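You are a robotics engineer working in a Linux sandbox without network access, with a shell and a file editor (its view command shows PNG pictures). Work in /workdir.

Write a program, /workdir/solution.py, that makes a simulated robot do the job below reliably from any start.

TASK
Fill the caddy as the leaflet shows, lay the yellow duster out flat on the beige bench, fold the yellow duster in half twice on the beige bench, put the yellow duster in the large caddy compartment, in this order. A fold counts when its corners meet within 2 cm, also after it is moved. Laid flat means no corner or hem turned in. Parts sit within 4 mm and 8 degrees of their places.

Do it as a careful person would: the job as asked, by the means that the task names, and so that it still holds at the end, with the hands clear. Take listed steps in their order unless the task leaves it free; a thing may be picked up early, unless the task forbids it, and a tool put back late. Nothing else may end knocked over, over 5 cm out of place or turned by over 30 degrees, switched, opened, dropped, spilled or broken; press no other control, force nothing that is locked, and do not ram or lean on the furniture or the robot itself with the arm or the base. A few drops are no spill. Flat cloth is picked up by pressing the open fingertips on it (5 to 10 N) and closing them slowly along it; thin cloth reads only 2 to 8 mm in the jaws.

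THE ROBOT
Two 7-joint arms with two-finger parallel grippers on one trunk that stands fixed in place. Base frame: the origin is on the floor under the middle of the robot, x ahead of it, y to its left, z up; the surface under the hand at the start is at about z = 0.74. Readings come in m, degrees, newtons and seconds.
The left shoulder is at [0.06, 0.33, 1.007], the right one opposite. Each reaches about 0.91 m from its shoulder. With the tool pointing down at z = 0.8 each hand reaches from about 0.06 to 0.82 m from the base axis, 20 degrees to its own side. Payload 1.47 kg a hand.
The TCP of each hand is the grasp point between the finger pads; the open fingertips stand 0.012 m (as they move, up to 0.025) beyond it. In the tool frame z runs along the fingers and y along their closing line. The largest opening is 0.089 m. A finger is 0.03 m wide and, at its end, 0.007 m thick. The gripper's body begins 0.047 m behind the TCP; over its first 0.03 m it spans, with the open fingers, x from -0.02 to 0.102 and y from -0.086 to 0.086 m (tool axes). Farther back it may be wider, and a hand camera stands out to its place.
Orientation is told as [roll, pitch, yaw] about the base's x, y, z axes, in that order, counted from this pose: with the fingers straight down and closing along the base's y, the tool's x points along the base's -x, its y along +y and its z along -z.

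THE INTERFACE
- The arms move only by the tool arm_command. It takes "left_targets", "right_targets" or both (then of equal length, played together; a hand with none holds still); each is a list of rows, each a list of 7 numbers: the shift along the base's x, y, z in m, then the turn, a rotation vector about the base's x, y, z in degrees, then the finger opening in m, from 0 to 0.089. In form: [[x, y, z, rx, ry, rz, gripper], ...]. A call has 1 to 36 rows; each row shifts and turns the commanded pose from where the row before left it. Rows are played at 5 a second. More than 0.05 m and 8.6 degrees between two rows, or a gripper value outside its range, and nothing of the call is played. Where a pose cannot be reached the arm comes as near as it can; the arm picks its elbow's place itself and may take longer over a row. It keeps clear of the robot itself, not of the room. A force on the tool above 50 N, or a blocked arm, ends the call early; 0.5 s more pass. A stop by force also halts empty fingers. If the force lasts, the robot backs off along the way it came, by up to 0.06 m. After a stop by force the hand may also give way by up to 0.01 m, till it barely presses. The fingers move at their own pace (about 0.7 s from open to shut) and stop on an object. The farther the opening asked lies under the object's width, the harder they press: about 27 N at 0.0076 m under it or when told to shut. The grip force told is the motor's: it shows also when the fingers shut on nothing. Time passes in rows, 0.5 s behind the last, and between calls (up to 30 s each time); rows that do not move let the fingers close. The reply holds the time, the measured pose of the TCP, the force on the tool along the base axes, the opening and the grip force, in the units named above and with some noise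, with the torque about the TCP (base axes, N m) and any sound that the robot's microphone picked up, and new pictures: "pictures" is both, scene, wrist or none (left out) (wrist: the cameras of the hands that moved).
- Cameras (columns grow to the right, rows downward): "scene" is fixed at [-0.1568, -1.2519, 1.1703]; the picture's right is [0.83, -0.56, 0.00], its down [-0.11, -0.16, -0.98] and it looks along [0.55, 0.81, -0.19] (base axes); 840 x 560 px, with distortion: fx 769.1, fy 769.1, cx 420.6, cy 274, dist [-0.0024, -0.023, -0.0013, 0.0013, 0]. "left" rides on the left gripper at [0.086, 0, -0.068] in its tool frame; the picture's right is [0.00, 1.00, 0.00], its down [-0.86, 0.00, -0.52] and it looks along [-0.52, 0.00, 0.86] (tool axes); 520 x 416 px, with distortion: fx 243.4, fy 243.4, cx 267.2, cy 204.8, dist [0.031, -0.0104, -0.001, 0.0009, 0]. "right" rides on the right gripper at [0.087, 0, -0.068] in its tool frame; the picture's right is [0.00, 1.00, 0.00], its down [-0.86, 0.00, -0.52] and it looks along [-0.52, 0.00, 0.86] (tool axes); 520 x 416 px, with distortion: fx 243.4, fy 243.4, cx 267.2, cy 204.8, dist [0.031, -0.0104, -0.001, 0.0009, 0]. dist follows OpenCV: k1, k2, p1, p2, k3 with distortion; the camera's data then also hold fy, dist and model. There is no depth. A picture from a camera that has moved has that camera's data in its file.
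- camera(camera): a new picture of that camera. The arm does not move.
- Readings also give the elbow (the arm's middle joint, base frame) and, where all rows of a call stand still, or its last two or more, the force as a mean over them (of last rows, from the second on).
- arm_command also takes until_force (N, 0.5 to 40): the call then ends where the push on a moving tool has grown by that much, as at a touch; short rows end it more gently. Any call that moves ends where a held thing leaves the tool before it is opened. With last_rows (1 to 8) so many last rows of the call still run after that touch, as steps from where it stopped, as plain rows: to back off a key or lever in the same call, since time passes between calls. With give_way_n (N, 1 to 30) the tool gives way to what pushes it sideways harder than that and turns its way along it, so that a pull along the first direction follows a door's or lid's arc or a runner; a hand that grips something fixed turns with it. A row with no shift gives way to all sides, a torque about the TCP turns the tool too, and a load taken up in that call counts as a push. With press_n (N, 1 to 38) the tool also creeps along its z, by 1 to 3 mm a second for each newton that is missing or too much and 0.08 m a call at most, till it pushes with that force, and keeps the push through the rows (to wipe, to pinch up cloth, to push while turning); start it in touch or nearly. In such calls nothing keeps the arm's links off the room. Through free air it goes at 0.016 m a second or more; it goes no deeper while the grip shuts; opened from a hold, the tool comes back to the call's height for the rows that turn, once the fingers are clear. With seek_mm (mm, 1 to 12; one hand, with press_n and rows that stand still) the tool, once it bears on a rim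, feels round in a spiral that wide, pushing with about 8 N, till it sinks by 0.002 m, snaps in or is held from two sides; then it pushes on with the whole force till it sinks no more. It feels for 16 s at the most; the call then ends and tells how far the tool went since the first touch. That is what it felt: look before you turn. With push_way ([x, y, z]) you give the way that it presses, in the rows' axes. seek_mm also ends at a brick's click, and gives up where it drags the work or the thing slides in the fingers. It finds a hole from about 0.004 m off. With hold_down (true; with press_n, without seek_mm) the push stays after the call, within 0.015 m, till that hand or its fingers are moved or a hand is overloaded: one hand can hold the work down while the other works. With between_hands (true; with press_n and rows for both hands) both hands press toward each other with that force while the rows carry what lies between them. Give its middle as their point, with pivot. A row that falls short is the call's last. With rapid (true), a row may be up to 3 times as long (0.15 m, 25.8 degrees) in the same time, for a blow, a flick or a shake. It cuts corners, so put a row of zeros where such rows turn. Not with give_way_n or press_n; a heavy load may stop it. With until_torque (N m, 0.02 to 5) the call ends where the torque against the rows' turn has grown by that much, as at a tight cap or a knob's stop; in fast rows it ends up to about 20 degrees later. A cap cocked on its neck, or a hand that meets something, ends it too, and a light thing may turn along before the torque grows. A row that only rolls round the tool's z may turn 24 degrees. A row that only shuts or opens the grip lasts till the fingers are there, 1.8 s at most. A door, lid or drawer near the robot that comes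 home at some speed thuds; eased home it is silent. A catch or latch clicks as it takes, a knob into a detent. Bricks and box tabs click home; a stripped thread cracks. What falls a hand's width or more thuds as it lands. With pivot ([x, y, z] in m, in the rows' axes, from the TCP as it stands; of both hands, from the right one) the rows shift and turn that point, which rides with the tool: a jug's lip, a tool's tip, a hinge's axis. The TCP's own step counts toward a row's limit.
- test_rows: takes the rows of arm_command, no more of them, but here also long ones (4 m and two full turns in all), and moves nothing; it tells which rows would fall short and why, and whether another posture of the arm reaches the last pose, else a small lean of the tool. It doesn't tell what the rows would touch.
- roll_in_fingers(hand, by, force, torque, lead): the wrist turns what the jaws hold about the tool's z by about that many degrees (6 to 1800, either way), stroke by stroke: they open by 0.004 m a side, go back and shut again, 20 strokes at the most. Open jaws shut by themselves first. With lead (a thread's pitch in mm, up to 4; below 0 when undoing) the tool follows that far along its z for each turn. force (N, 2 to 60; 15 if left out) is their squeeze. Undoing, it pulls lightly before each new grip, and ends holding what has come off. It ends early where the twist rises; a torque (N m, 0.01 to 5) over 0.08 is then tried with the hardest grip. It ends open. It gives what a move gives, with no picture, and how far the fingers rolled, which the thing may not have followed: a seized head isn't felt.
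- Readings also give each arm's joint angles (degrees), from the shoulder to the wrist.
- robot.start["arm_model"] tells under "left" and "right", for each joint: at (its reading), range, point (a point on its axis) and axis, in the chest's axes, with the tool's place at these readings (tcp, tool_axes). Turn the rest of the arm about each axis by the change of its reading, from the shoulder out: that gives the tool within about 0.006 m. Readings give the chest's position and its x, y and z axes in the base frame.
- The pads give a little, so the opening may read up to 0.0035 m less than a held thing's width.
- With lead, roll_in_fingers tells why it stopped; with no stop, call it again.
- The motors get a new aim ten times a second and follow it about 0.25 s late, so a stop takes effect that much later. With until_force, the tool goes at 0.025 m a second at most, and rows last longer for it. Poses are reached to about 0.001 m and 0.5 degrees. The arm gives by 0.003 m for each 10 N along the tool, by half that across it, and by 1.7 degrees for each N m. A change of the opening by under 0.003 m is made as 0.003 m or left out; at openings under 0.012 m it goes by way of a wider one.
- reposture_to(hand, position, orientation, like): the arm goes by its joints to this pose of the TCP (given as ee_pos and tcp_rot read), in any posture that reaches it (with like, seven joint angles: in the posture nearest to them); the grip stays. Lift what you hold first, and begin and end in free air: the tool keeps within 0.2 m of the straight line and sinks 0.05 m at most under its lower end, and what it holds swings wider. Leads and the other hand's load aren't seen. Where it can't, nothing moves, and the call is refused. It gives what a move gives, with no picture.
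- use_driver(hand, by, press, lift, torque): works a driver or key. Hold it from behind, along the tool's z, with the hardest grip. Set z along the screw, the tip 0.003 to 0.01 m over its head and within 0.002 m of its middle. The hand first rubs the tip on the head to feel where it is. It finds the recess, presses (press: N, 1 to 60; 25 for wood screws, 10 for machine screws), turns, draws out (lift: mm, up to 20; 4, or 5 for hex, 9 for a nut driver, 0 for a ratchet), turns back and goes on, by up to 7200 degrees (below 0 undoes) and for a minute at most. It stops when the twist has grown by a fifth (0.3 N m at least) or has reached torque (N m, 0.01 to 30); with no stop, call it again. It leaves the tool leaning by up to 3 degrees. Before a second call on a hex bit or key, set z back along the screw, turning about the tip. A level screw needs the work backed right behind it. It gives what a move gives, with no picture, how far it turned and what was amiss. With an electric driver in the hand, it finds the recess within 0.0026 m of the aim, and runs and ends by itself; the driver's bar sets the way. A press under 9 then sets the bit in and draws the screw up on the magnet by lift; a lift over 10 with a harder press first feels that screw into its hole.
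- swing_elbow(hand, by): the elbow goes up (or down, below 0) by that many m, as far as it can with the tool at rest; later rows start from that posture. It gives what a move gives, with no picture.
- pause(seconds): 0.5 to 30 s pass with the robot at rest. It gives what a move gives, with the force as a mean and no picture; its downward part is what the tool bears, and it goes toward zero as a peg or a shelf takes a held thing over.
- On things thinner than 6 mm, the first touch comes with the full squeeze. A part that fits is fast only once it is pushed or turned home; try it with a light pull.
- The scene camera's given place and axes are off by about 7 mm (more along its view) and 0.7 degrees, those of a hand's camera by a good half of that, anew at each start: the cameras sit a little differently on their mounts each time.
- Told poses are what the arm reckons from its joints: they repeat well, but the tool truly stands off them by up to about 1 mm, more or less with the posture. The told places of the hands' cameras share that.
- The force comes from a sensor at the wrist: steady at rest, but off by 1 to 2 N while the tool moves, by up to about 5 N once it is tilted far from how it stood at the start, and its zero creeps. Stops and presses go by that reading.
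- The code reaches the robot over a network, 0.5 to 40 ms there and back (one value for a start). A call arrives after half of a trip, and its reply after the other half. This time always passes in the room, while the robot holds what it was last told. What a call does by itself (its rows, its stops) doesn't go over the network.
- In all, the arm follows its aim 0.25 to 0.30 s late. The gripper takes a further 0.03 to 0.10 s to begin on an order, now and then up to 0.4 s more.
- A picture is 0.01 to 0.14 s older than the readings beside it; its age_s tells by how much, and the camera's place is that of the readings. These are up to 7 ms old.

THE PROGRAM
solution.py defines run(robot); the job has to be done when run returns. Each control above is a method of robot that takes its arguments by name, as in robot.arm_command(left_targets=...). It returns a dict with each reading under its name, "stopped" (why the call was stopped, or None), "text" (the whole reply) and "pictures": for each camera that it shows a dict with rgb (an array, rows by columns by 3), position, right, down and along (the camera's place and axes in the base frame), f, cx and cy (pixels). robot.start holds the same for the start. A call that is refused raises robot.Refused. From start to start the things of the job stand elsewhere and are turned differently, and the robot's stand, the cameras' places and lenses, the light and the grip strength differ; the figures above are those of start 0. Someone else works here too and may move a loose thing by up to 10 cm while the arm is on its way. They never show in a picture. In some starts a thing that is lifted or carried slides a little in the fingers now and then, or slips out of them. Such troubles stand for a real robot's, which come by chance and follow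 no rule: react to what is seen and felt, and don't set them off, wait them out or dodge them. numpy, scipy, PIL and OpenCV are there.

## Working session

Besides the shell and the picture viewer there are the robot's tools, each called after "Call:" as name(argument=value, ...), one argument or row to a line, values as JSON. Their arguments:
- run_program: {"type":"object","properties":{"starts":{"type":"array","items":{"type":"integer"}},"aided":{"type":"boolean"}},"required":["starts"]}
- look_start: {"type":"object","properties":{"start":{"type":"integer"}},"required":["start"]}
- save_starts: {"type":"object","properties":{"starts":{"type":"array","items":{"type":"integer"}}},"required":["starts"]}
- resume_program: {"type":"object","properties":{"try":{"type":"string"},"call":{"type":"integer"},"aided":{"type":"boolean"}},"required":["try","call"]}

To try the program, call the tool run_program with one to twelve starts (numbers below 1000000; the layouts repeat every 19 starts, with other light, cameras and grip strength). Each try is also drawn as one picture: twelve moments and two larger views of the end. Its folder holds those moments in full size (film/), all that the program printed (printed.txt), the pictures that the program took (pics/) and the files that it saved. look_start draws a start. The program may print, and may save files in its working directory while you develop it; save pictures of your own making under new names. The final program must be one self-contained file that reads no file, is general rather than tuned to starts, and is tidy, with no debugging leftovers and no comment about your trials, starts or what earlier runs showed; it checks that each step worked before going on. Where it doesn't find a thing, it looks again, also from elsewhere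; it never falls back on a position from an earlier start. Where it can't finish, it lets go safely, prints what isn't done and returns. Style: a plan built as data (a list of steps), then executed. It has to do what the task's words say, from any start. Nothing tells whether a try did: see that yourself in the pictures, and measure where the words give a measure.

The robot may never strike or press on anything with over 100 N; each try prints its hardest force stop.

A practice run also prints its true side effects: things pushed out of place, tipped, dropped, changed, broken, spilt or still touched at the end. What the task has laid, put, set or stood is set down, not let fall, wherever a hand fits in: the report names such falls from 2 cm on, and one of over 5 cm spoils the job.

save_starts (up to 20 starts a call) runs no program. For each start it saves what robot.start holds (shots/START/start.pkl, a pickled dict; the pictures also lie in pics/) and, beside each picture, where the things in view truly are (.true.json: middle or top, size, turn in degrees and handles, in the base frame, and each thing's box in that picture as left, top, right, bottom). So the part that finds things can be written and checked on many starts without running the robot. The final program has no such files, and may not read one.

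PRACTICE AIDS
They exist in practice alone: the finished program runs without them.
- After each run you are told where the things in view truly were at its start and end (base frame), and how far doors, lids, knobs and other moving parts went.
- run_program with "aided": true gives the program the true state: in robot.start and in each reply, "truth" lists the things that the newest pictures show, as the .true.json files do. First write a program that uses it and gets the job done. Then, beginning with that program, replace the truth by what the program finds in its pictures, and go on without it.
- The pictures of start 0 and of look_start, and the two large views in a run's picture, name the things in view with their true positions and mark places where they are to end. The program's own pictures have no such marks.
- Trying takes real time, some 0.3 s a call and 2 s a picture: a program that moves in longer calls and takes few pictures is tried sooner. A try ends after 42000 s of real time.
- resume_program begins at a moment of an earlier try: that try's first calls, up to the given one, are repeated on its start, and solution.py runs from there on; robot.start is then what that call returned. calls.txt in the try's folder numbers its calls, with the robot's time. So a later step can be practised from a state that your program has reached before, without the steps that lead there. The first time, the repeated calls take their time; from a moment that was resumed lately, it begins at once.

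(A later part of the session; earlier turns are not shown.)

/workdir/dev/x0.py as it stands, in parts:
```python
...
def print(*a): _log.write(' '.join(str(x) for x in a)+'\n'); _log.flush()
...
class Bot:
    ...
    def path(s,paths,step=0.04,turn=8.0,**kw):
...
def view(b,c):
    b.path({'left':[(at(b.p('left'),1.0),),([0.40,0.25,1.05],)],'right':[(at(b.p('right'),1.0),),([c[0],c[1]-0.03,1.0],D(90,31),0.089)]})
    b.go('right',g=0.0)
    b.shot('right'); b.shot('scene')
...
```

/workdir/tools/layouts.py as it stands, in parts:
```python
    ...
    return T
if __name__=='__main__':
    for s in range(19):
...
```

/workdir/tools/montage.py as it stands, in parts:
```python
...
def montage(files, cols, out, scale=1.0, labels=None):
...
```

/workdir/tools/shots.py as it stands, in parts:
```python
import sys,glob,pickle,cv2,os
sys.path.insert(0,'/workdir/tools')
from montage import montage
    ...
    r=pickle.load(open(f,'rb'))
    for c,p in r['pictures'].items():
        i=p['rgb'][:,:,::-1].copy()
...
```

View /workdir/viz/m.png

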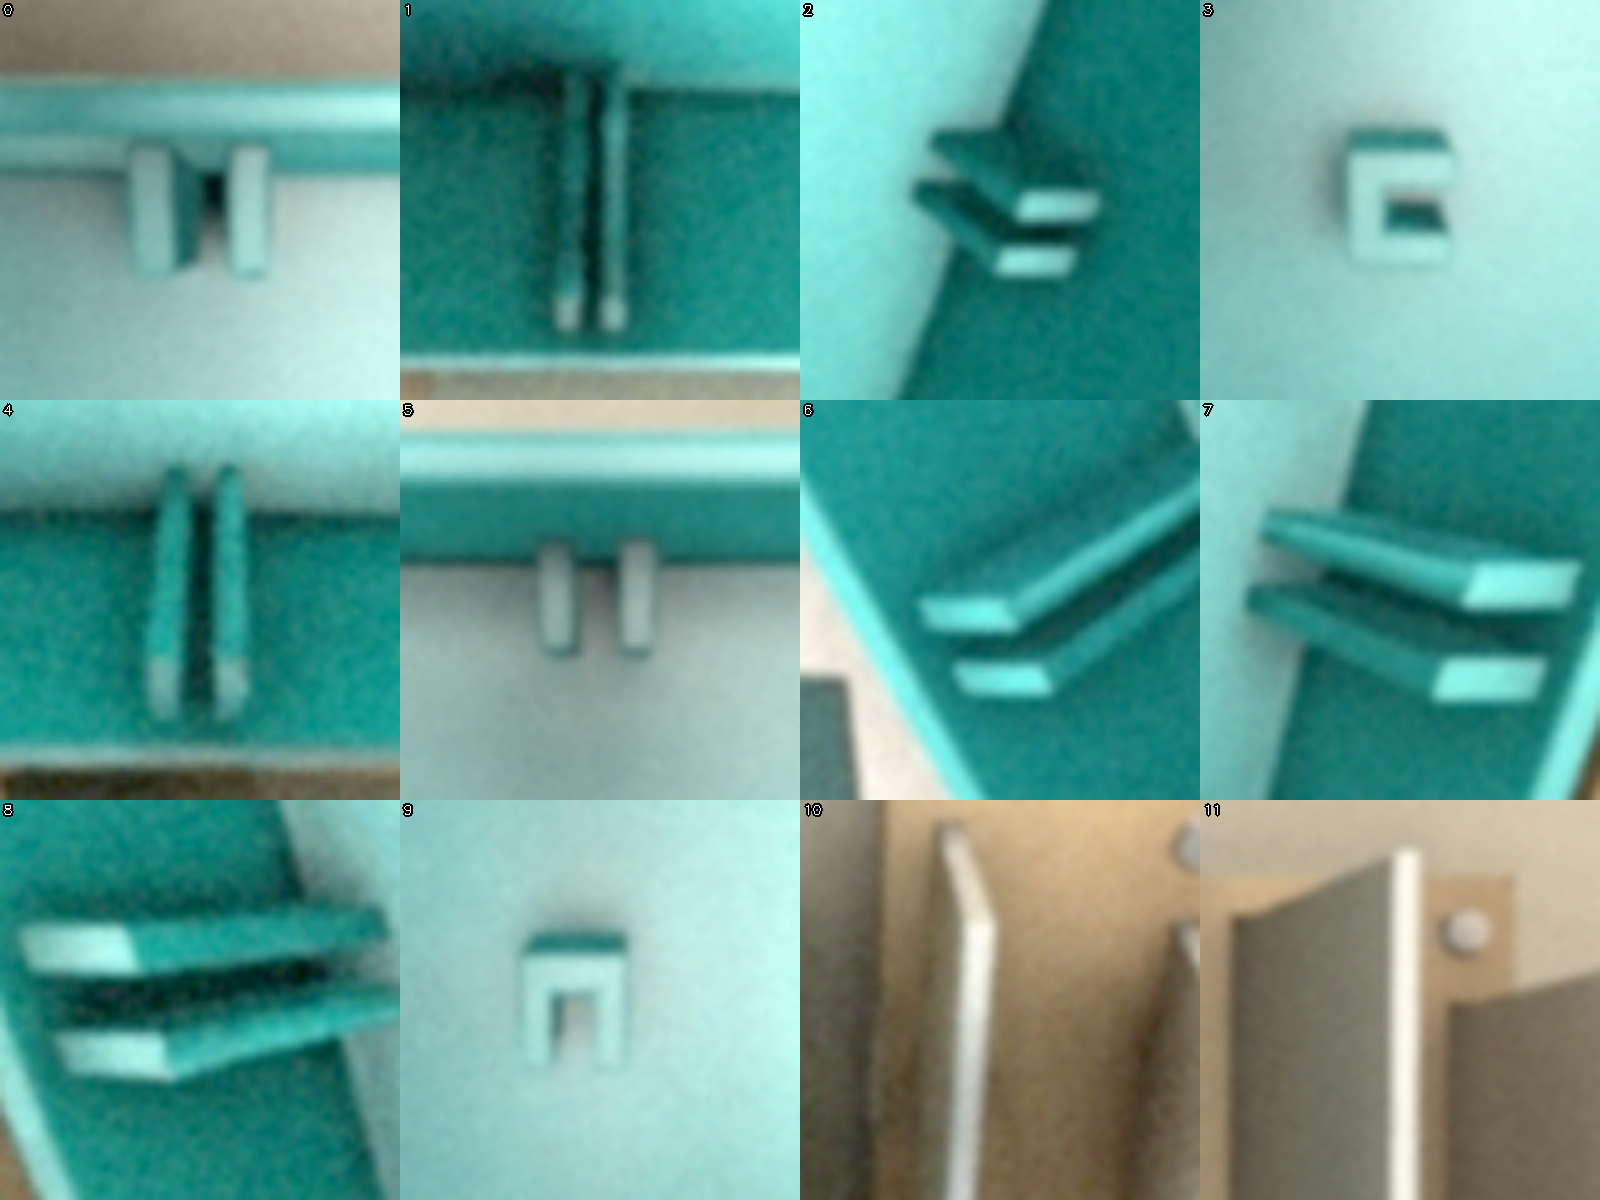

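```bash
cd /workdir; mkdir -p src; cat > src/00_head.py <<'EOF'
"""Fill a cleaning caddy, then spread, fold and stow a duster, with two arms and their hand cameras."""
import math
from dataclasses import dataclass

import cv2
import numpy as np
from scipy import ndimage
from scipy.optimize import least_squares
from scipy.spatial.transform import Rotation

LEFT, RIGHT = HANDS = ("left", "right")
SHOULDER = {LEFT: np.array([0.06, 0.33, 1.007]), RIGHT: np.array([0.06, -0.33, 1.007])}
TOOL_DOWN = np.diag([-1.0, 1.0, -1.0])
CAMERA_IN_TOOL = np.array([0.086, 0.0, -0.068])
CAMERA_TILT = 31.0
OPEN = 0.089
UP = np.array([0.0, 0.0, 1.0])

BENCH = 0.74
CADDY_HALF = np.array([0.103, 0.153])
CADDY_FLOOR = BENCH + 0.003
CADDY_RIM = BENCH + 0.05


class Trouble(Exception):
    """A step could not be done."""


# ---------------------------------------------------------------- geometry

def vec(*values):
    return np.array(values, float)


def at(point, z):
    return vec(point[0], point[1], z)


def heading(degrees):
    return vec(math.cos(math.radians(degrees)), math.sin(math.radians(degrees)), 0.0)


def bearing(vector):
    return math.degrees(math.atan2(vector[1], vector[0]))


def level(vector):
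    """The horizontal unit vector along the given one."""
    return at(vector, 0.0) / max(math.hypot(vector[0], vector[1]), 1e-9)


def left_of(vector):
    return vec(-vector[1], vector[0], 0.0)


def norm(vector):
    return float(np.linalg.norm(vector))


def wrap(degrees, period=360.0):
    return (degrees + period / 2) % period - period / 2


def turn(vector):
    return Rotation.from_rotvec(vector, degrees=True).as_matrix()


def tool(yaw, pitch=0.0, roll=0.0):
    """The tool's axes; the camera is on the side opposite to the yaw's heading."""
    return Rotation.from_euler("xyz", [roll, pitch, yaw], degrees=True).as_matrix() @ TOOL_DOWN


def leaning(yaw, lean):
    return turn(at(lean, 0.0)) @ tool(yaw)


def yaw_and_lean(axes):
    back = -axes[:, 2]
    lean = level(np.cross(UP, back)) * math.degrees(math.atan2(math.hypot(back[0], back[1]), back[2]))
    return bearing(-(turn(-lean) @ axes)[:, 0]), lean


def tip_length(opening):
    """How far the fingertips stand beyond the TCP."""
    return math.sqrt(0.055 ** 2 - (opening / 2 - 0.009) ** 2) - 0.030


@dataclass
class Pose:
    """A place and a turn on the bench."""
    x: float
    y: float
    yaw: float

    @property
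    def centre(self):
        return vec(self.x, self.y, 0.0)

    def world(self, points):
        return np.asarray(points, float) @ turn(UP * self.yaw).T + self.centre

    def local(self, points):
        return (np.asarray(points, float) - self.centre) @ turn(UP * self.yaw)

EOF
cat > src/20_view.py <<'EOF'

# ---------------------------------------------------------------- pictures

class View:
    """A hand camera's picture; `mount` corrects the camera's told place (3 in m) and axes (3 in degrees)."""

    def __init__(self, picture, mount):
        self.picture = picture
        self.mount = mount
        self.rgb = np.asarray(picture["rgb"], np.float32)
        self.focal = vec(picture["f"], picture.get("fy", picture["f"]))
        self.middle = vec(picture["cx"], picture["cy"])
        self.dist = np.asarray(picture.get("dist", np.zeros(5)), float)
        self.size = vec(self.rgb.shape[1], self.rgb.shape[0])

    def frame(self, mount=None):
        mount = self.mount if mount is None else mount
        axes = np.column_stack([self.picture[key] for key in ("right", "down", "along")])
        return self.picture["position"] + axes @ mount[:3], axes @ turn(mount[3:])

    @property
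    def eye(self):
        return self.frame()[0]

    def project(self, points, mount=None):
        eye, axes = self.frame(mount)
        seen = (np.asarray(points) - eye) @ axes
        depth = np.maximum(seen[..., 2], 1e-3)
        x, y = np.clip(seen[..., 0] / depth, -2, 2), np.clip(seen[..., 1] / depth, -2, 2)
        k1, k2, p1, p2, k3 = self.dist
        r2 = np.minimum(x * x + y * y, 3.0)
        gain = 1 + r2 * (k1 + r2 * (k2 + r2 * k3))
        bent = np.stack([x * gain + 2 * p1 * x * y + p2 * (r2 + 2 * x * x),
                         y * gain + 2 * p2 * x * y + p1 * (r2 + 2 * y * y)], -1)
        return bent * self.focal + self.middle

    def rays(self, pixels):
        matrix = np.array([[self.focal[0], 0, self.middle[0]], [0, self.focal[1], self.middle[1]], [0, 0, 1]])
        flat = cv2.undistortPoints(np.asarray(pixels, float).reshape(-1, 1, 2), matrix, self.dist)[:, 0]
        return np.column_stack([flat, np.ones(len(flat))]) @ self.frame()[1].T

    def on_level(self, pixels, z):
        rays, eye = self.rays(pixels), self.eye
        return eye + rays * ((z - eye[2]) / np.minimum(rays[:, 2], -1e-3))[:, None]

    def inside(self, pixels, margin=2):
        return np.all((pixels >= margin) & (pixels <= self.size - 1 - margin), -1)

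    def sample(self, image, pixels):
        flat = np.asarray(pixels, np.float32).reshape(-1, 2)
        padded = np.concatenate([flat, np.zeros((-len(flat) % 1000, 2), np.float32)]).reshape(-1, 1000, 2)
        values = cv2.remap(np.asarray(image, np.float32), padded, None, cv2.INTER_LINEAR)
        return values.reshape(-1, *image.shape[2:])[:len(flat)].reshape(*pixels.shape[:-1], *image.shape[2:])


def grid(centre, half, step, z):
    """Points on a level, indexed by x, then y."""
    xs = centre[0] + np.arange(-round(half[0] / step), round(half[0] / step) + 1) * step
    ys = centre[1] + np.arange(-round(half[1] / step), round(half[1] / step) + 1) * step
    x, y = np.meshgrid(xs, ys, indexing="ij")
    return np.stack([x, y, np.full_like(x, z)], -1)


def peak(profiles):
    """Where each row of values is highest, between the samples, and how high."""
    rows = np.arange(len(profiles))
    best = np.clip(np.argmax(profiles, 1), 1, profiles.shape[1] - 2)
    low, top, high = (profiles[rows, best + k] for k in (-1, 0, 1))
    return best + np.clip((low - high) / np.minimum(2 * (low + high - 2 * top), -1e-6), -1, 1), top

EOF
cat > /tmp/cal.py <<'EOF'
exec(open('/workdir/src/00_head.py').read()); exec(open('/workdir/src/20_view.py').read())
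import pickle,glob,sys
np.set_printoptions(precision=4,suppress=True,linewidth=160)
sys.path.insert(0,'/workdir/tools'); from montage import montage
def L(i,run='015'): return pickle.load(open(glob.glob(f'/workdir/runs/{run}_start1/shot_{i:02d}*')[0],'rb'))['pictures']['left']
def rim_points(view,pose,half):
    eye=pose.local(view.eye); P=[];N=[];T=[]
    for ax in (0,1):
        for s in (-1,1):
            n=np.zeros(3); n[ax]=s; t=np.zeros(3); t[1-ax]=1
            z=CADDY_RIM if eye[ax]*s<half[ax]-0.004 else None
            if z is None: continue
            for a in np.arange(-half[1-ax]+0.006,half[1-ax]-0.005,0.004):
                P.append(n*half[ax]+t*a+UP*z); N.append(n); T.append(t)
    return map(np.array,(P,N,T))
def edges(view,pose,reach):
    P,N,T=rim_points(view,pose,CADDY_HALF)
    uv=view.project(pose.world(P)); tan=view.project(pose.world(P+T*0.001))-uv; out=view.project(pose.world(P+N*0.001))-uv
    tan/=np.linalg.norm(tan,axis=1)[:,None]+1e-9; nor=tan[:,::-1]*[1,-1]; nor*=np.sign((nor*out).sum(1))[:,None]
    s=np.arange(-reach-3,reach+3.1,0.5)
    px=uv[:,None,None]+nor[:,None,None]*s[None,:,None,None]+tan[:,None,None]*np.arange(-2,3)[None,None,:,None]
    ok=view.inside(px).all((1,2))
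    rgb=view.sample(view.rgb,px).mean(2)
    val=rgb[...,0]-0.3*(rgb[...,1]+rgb[...,2])/2
    g=ndimage.gaussian_filter1d(val,1.5,axis=1,order=1)[:,6:-6]
    k,h=peak(g); off=s[6]+0.5*k
    inn=rgb[np.arange(len(k)),np.round(k).astype(int)+2]
    ok&=(h>3)&(inn[:,1]>1.15*inn[:,0])
    return P[ok],N[ok],(uv+nor*off[:,None])[ok],nor[ok]
def fit(views,pose,mount,freehalf=False):
    x=np.r_[pose.x,pose.y,pose.yaw,mount,0,0,0]
    for reach in (14,6,3,3):
        E=[edges(v,pose,reach) for v in views]
        def res(x,split=False):
            ps=Pose(*x[:3]); r=[((v.project(ps.world(P+N*(np.abs(N[:,:2])@x[10:12])[:,None]),x[3:9])-uv)*n).sum(1)+x[9] for v,(P,N,uv,n) in zip(views,E)]
            if split: return r
            return np.concatenate(r+[x[3:6]/0.004,x[6:9]/0.4,x[9:10]/0.1,x[10:12]/(0.001 if freehalf else 1e-6)])
        x=least_squares(res,x,loss='soft_l1',f_scale=0.4,x_scale=[1e-3,1e-3,.1,1e-3,1e-3,1e-3,.1,.1,.1,.1,1e-3,1e-3]).x
        pose=Pose(*x[:3]); mount[:]=x[3:9]
    print(x); print('  res',[(len(r),round(float(np.median(np.abs(r))),2)) for r in res(x,True)])
    return pose,E
if __name__=='__main__':
  for idx in (range(1,14),[9,10,11],[9,11,13],[4,7,10],[1,2,3,4,5,6,7,8]):
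    m=np.zeros(6); V=[View(L(i),m) for i in idx]
    pose,E=fit(V,Pose(0.52,0.41,0),m)
  m=np.zeros(6); V=[View(L(i,'002'),m) for i in (1,3,5,7,8,9,10,11)]
  pose,E=fit(V,Pose(0.52,0.41,0),m)
  m=np.zeros(6); V=[View(L(i),m) for i in range(1,14)]+[View(L(i,'002'),m) for i in (1,3,5,7,8,9,10,11)]
  pose,E=fit(V,Pose(0.52,0.41,0),m,True)
EOF
python /tmp/cal.py
```

```text
[ 0.5199  0.4106  0.2503  0.0035 -0.0017 -0.0046 -0.0335  0.1391 -0.4274 -0.7689  0.     -0.    ]
  res [(118, 0.5), (63, 0.19), (56, 0.45), (59, 0.21), (76, 0.77), (75, 0.23), (51, 0.58), (108, 0.4), (100, 0.83), (124, 0.64), (93, 1.5), (60, 0.78), (153, 0.64)]
[ 0.522   0.4092 -0.1776  0.0052 -0.0027 -0.007  -0.0343 -0.2144  0.0296  0.0001 -0.      0.    ]
  res [(129, 0.39), (134, 0.46), (142, 0.33)]
[ 0.522   0.4092 -0.1741  0.0039 -0.0014 -0.0082  0.1755  0.0901 -0.1035  1.3037 -0.      0.    ]
  res [(131, 0.26), (143, 0.2), (153, 0.59)]
[ 0.5203  0.4117 -0.338   0.0039 -0.002  -0.005   0.0418 -0.1146  0.1811 -0.004   0.     -0.    ]
  res [(91, 0.1), (51, 0.29), (124, 0.17)]
[ 0.52    0.4106 -0.0715  0.004  -0.002  -0.0049 -0.2756 -0.0381 -0.2281 -0.0242 -0.      0.    ]
  res [(119, 0.43), (64, 0.32), (57, 0.73), (60, 0.3), (78, 0.63), (65, 0.57), (51, 0.31), (108, 0.32)]
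[ 0.5205  0.4401  0.0503  0.0345 -0.0007 -0.0027  0.1985 -0.0686 -0.3552 -1.3811 -0.      0.    ]
  res [(147, 0.35), (46, 0.37), (79, 0.8), (66, 0.79), (201, 0.42), (144, 0.62), (87, 0.65), (120, 0.32)]
[ 0.5198  0.4105  0.1938  0.0043 -0.001  -0.0042  0.1798  0.0385 -0.4148 -1.2383  0.      0.0006]
  res [(118, 0.91), (63, 0.2), (57, 0.17), (59, 0.65), (40, 0.78), (65, 0.75), (51, 0.88), (108, 0.43), (100, 0.38), (124, 0.45), (93, 2.2), (53, 1.43), (153, 0.4), (147, 0.45), (47, 0.2), (79, 0.97), (67, 0.56), (203, 0.86), (145, 0.81), (87, 0.81), (121, 0.35)]
```

```bash
cd /workdir; cat > /tmp/cal2.py <<'EOF'
__name__='x'; exec(open('/tmp/cal.py').read())
m=np.zeros(6); V=[View(L(i),m) for i in range(1,14)]
pose,E=fit(V,Pose(0.52,0.41,0),m)
ims=[]
for v,(P,N,uv,n) in list(zip(V,E))[6:]:
    S=2; im=cv2.resize(np.clip(v.rgb[:,:,::-1]*1.4,0,255).astype(np.uint8),None,fx=S,fy=S,interpolation=cv2.INTER_CUBIC)
    pr=v.project(pose.world(P)); r=((uv-pr)*n).sum(1)
    for a,b,c in zip(pr,n,r):
        cv2.line(im,tuple(((a+.5)*S).astype(int)),tuple(((a+b*c*8+.5)*S).astype(int)),(0,0,255),1)
    ims.append(im)
montage(ims[2:6],2,'/workdir/viz/m.png',0.9,list('abcdefg'))
EOF
python /tmp/cal2.py
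```

```text
[ 0.5199  0.4106  0.2503  0.0035 -0.0017 -0.0046 -0.0335  0.1391 -0.4274 -0.7689  0.     -0.    ]
  res [(118, 0.5), (63, 0.19), (56, 0.45), (59, 0.21), (76, 0.77), (75, 0.23), (51, 0.58), (108, 0.4), (100, 0.83), (124, 0.64), (93, 1.5), (60, 0.78), (153, 0.64)]
```

View /workdir/viz/m.png

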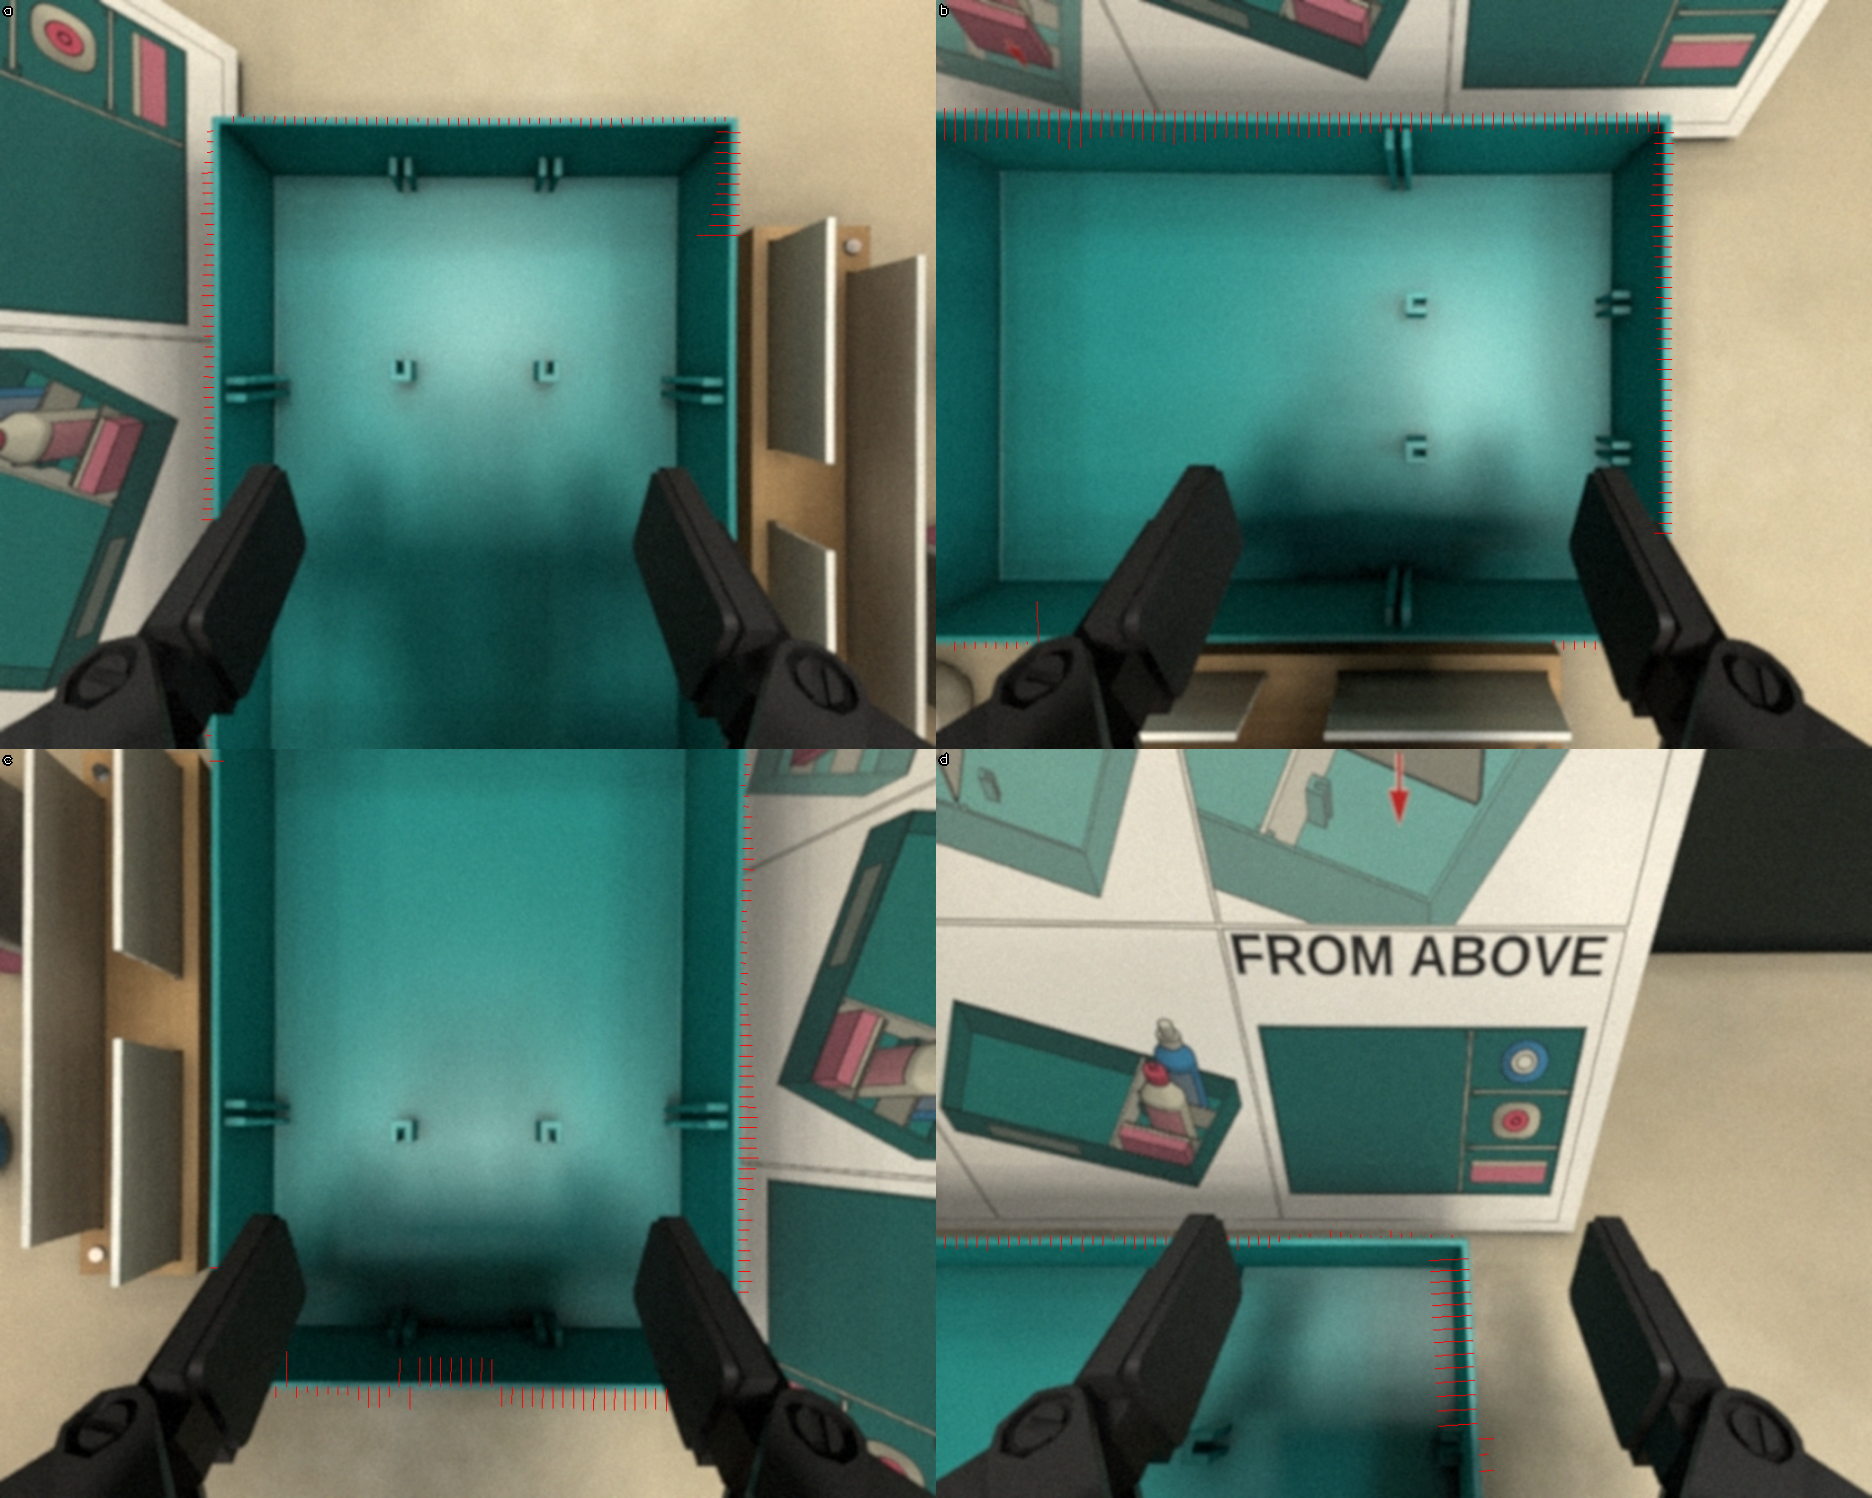

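```bash
cd /workdir; sed -i 's/val=rgb\[...,0\]-0.3\*(rgb\[...,1\]+rgb\[...,2\])\/2/val=rgb[...,0]-(rgb[...,1]+rgb[...,2])\/2/' /tmp/cal.py; python /tmp/cal.py;  python /tmp/cal2.py
```

```text
[ 0.5197  0.4104  0.3323  0.0029 -0.0012 -0.0047  0.1662  0.3508 -0.4557 -0.2178 -0.     -0.    ]
  res [(118, 0.26), (64, 0.31), (57, 0.82), (77, 0.51), (110, 0.44), (101, 0.53), (69, 1.08), (110, 0.34), (132, 0.33), (158, 0.56), (141, 1.07), (61, 0.18), (154, 0.35)]
[ 0.5204  0.4104 -0.1393  0.005  -0.0019 -0.0046  0.1361 -0.1601  0.0264 -0.0005 -0.     -0.    ]
  res [(130, 0.21), (159, 0.42), (141, 0.29)]
[ 0.5203  0.4103  0.2048  0.0032 -0.002  -0.0041  0.022   0.2446 -0.3863 -0.2851  0.     -0.    ]
  res [(131, 0.23), (140, 0.25), (154, 0.14)]
[ 0.5197  0.4112 -0.0123  0.0044 -0.0012 -0.0049  0.1728 -0.1029 -0.1403 -0.025  -0.      0.    ]
  res [(76, 0.09), (69, 0.23), (158, 0.08)]
[ 0.5198  0.4107  0.0324  0.0038 -0.0014 -0.0043  0.0995  0.0055 -0.2678 -0.7429 -0.     -0.    ]
  res [(117, 0.35), (63, 0.19), (58, 0.76), (75, 0.13), (110, 0.4), (101, 0.37), (69, 0.35), (109, 0.45)]
[ 0.5214  0.4072  0.226   0.0009 -0.     -0.003   0.2306  0.1011 -0.3359 -0.1261  0.     -0.    ]
  res [(148, 0.32), (67, 0.41), (79, 0.38), (59, 0.31), (201, 0.14), (147, 0.17), (86, 0.67), (120, 0.55)]
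[ 0.5197  0.4101  0.2571  0.0036 -0.0009 -0.0046  0.2535  0.1841 -0.3953  0.0067 -0.0002 -0.0002]
  res [(118, 0.68), (63, 0.28), (58, 0.67), (76, 0.76), (110, 0.3), (101, 0.81), (69, 1.37), (110, 0.43), (132, 0.35), (158, 0.71), (141, 0.41), (62, 0.27), (154, 0.5), (148, 0.32), (67, 0.4), (79, 0.47), (59, 0.41), (201, 0.37), (149, 1.16), (87, 1.46), (120, 0.62)]
[ 0.5197  0.4104  0.3323  0.0029 -0.0012 -0.0047  0.1662  0.3508 -0.4557 -0.2178 -0.     -0.    ]
  res [(118, 0.26), (64, 0.31), (57, 0.82), (77, 0.51), (110, 0.44), (101, 0.53), (69, 1.08), (110, 0.34), (132, 0.33), (158, 0.56), (141, 1.07), (61, 0.18), (154, 0.35)]
```

```bash
cd /workdir; cat > /tmp/cal3.py <<'EOF'
__name__='x'; exec(open('/tmp/cal.py').read())
m0=vec(0.0036,-0.0013,-0.0045,0.15,0.15,-0.3)
Vs={};Ps={}
for i in (1,4,5,6,7,8,9,10,11,13):
    v=View(L(i),m0.copy()); pose=Pose(0.52,0.41,0)
    for reach in (5,3):
        P,N,uv,n=edges(v,pose,reach)
        f=lambda m: np.r_[((v.project(pose.world(P),m)-uv)*n).sum(1),(m-m0)/[.0005,.0005,.0005,.1,.1,.1]*0.3]
        v.mount[:]=least_squares(f,v.mount,loss='soft_l1',f_scale=0.3,x_scale=[1e-3]*3+[.1]*3).x
    print(i,v.mount-m0,np.median(np.abs(f(v.mount))))
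    Vs[i]=v
ims=[];labs=[]
def patch(i,c,z):
    v=Vs[i]; G=grid(c,(0.012,0.012),0.0001,z); im=v.sample(v.rgb,v.project(G))[::-1,::-1,::-1]
    im=np.clip((im/im.max())**0.8*255,0,255).astype(np.uint8).copy()
    for k in range(0,241,20):
        cv2.line(im,(k,0),(k,8),(0,0,255),1); cv2.line(im,(0,k),(8,k),(0,0,255),1)
    cv2.line(im,(120,0),(120,240),(0,0,255),1); cv2.line(im,(0,120),(240,120),(0,0,255),1)
    ims.append(im); labs.append(f'{i} z{z}')
for z in (0.780,0.783):
    for i in (1,5,9,10,11,13): patch(i,(0.62,0.363),z)
for z in (0.760,0.763):
    for i in (1,4,8,9,10,11): patch(i,(0.5535,0.26),z)
for z in (0.760,0.763):
    for i in (1,4,6,9,10,11): patch(i,(0.5535,0.355),z)
montage(ims,6,'/workdir/viz/m.png',1.1,labs)
EOF
python /tmp/cal3.py
```

```text
1 [ 0.0011 -0.0001 -0.0006 -0.0937 -0.197   0.0713] 0.10143139404223174
4 [-0.0002  0.     -0.0001 -0.0374 -0.1083  0.1777] 0.08427250997827374
5 [-0.0003 -0.0015 -0.0013 -0.085  -0.072   0.1076] 0.08492545746378466
6 [-0.0007  0.0004 -0.0001 -0.0425  0.0912  0.0462] 0.1000014042083325
7 [ 0.0006 -0.0002  0.0003 -0.4728 -0.1225  0.0069] 0.14302885404560356
8 [ 0.0006 -0.0001 -0.0001 -0.1448 -0.2416  0.033 ] 0.070916847314479
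9 [-0.     -0.     -0.0003  0.0801  0.1176  0.245 ] 0.08334445707327083
10 [ 0.0015 -0.0003 -0.0005  0.0347 -0.1662  0.156 ] 0.09865985234147243
11 [ 0.0001  0.0006  0.0005  0.059  -0.1179  0.09  ] 0.09947299037840729
13 [ 0.001  -0.0006 -0.0001 -0.1442  0.017   0.095 ] 0.10147446381534793
```

View /workdir/viz/m.png

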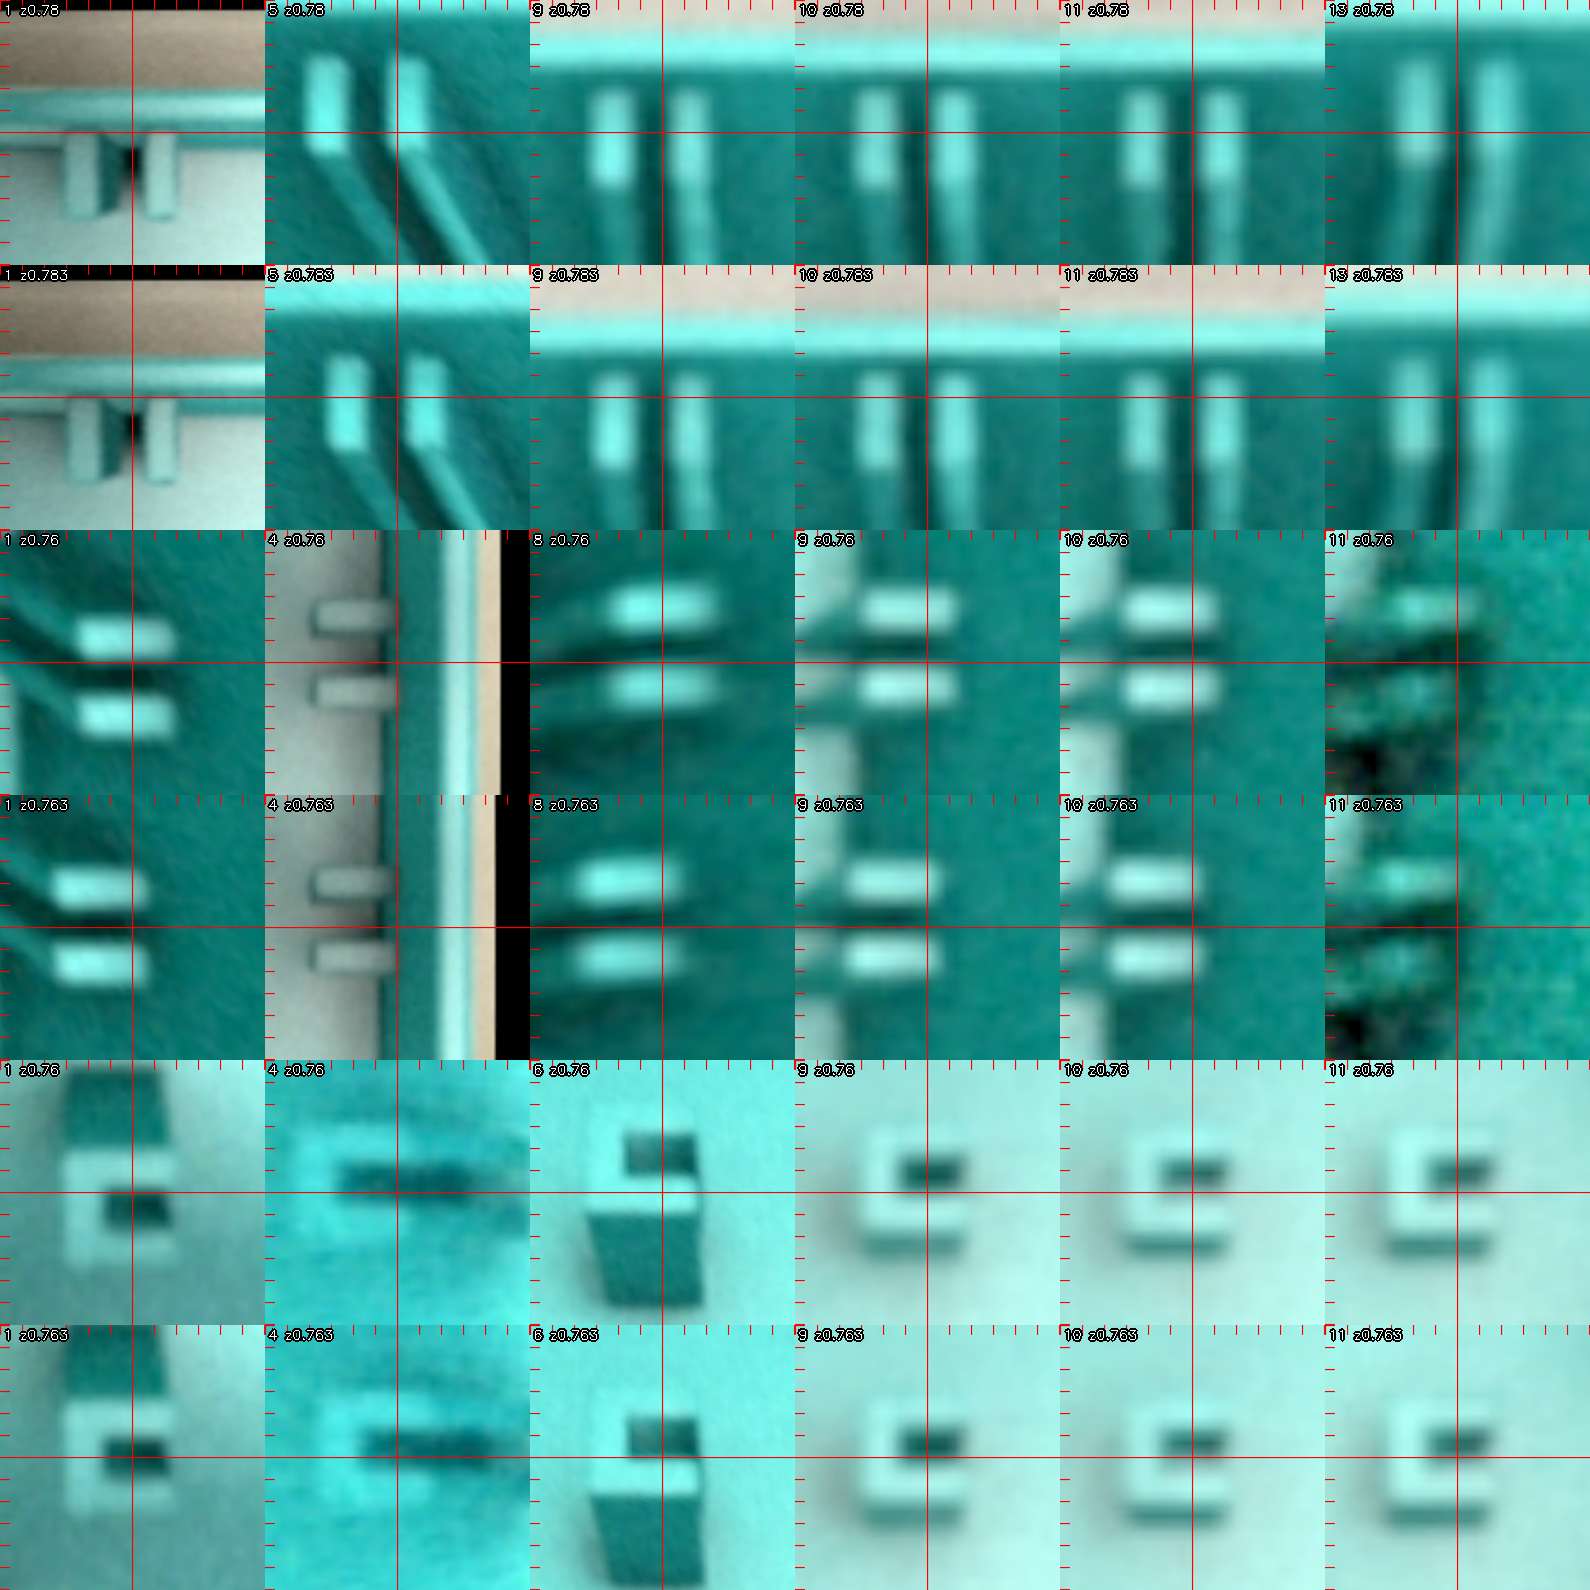

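```bash
cd /workdir; cat > /tmp/leaf.py <<'EOF'
__name__='x'; exec(open('/tmp/cal.py').read())
out=[]
for pic in (L(12),L(7,'002'),L(4,'002')):
    v=View(pic,np.zeros(6)); K=np.array([[v.focal[0],0,v.middle[0]],[0,v.focal[1],v.middle[1]],[0,0,1]])
    S=4; K2=K.copy(); K2[:2]*=S
    im=cv2.remap(v.rgb,*cv2.initUndistortRectifyMap(K,v.dist,None,K2,(520*S,416*S),cv2.CV_32FC1),cv2.INTER_CUBIC)
    lum=im[...,0]
    seed={0:(220,200),1:(300,240),2:(130,90)}[len(out)]
    thr=(lum[seed[1]*S,seed[0]*S]+np.percentile(lum,80))/2
    m=(cv2.GaussianBlur(lum,(0,0),2)<thr*0.85).astype(np.uint8); m=cv2.morphologyEx(m,cv2.MORPH_CLOSE,np.ones((13,13)))
    lab,n=ndimage.label(m); m=(lab==lab[seed[1]*S,seed[0]*S]).astype(np.uint8)
    c=max(cv2.findContours(m,cv2.RETR_EXTERNAL,cv2.CHAIN_APPROX_NONE)[0],key=len)
    q=cv2.approxPolyN(cv2.convexHull(c),4).reshape(4,2).astype(np.float32)
    q=q[np.argsort(np.arctan2(*(q-q.mean(0)).T[::-1]))]
    if len(out): q=np.roll(q,2,0)
    H=cv2.getPerspectiveTransform(q,np.float32([[0,0],[306,0],[306,206],[0,206]])*4+20)
    w=cv2.warpPerspective(im,H,(306*4+40,206*4+40))[:,760:,::-1]; w=np.clip(w*255/w.max(),0,255).astype(np.uint8).copy()
    for x in (-67.8,-34,0,34,67.8): cv2.line(w,(0,int(20+4*(103+x))),(600,int(20+4*(103+x))),(0,255,255),1)
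    for y in (46,98.8): cv2.line(w,(int(20+4*(153+y))-760,0),(int(20+4*(153+y))-760,900),(0,255,255),1)
    out.append(w)
cv2.imwrite('/workdir/viz/m.png',np.hstack(out))
EOF
python /tmp/leaf.py
```

```text
(no output)
```

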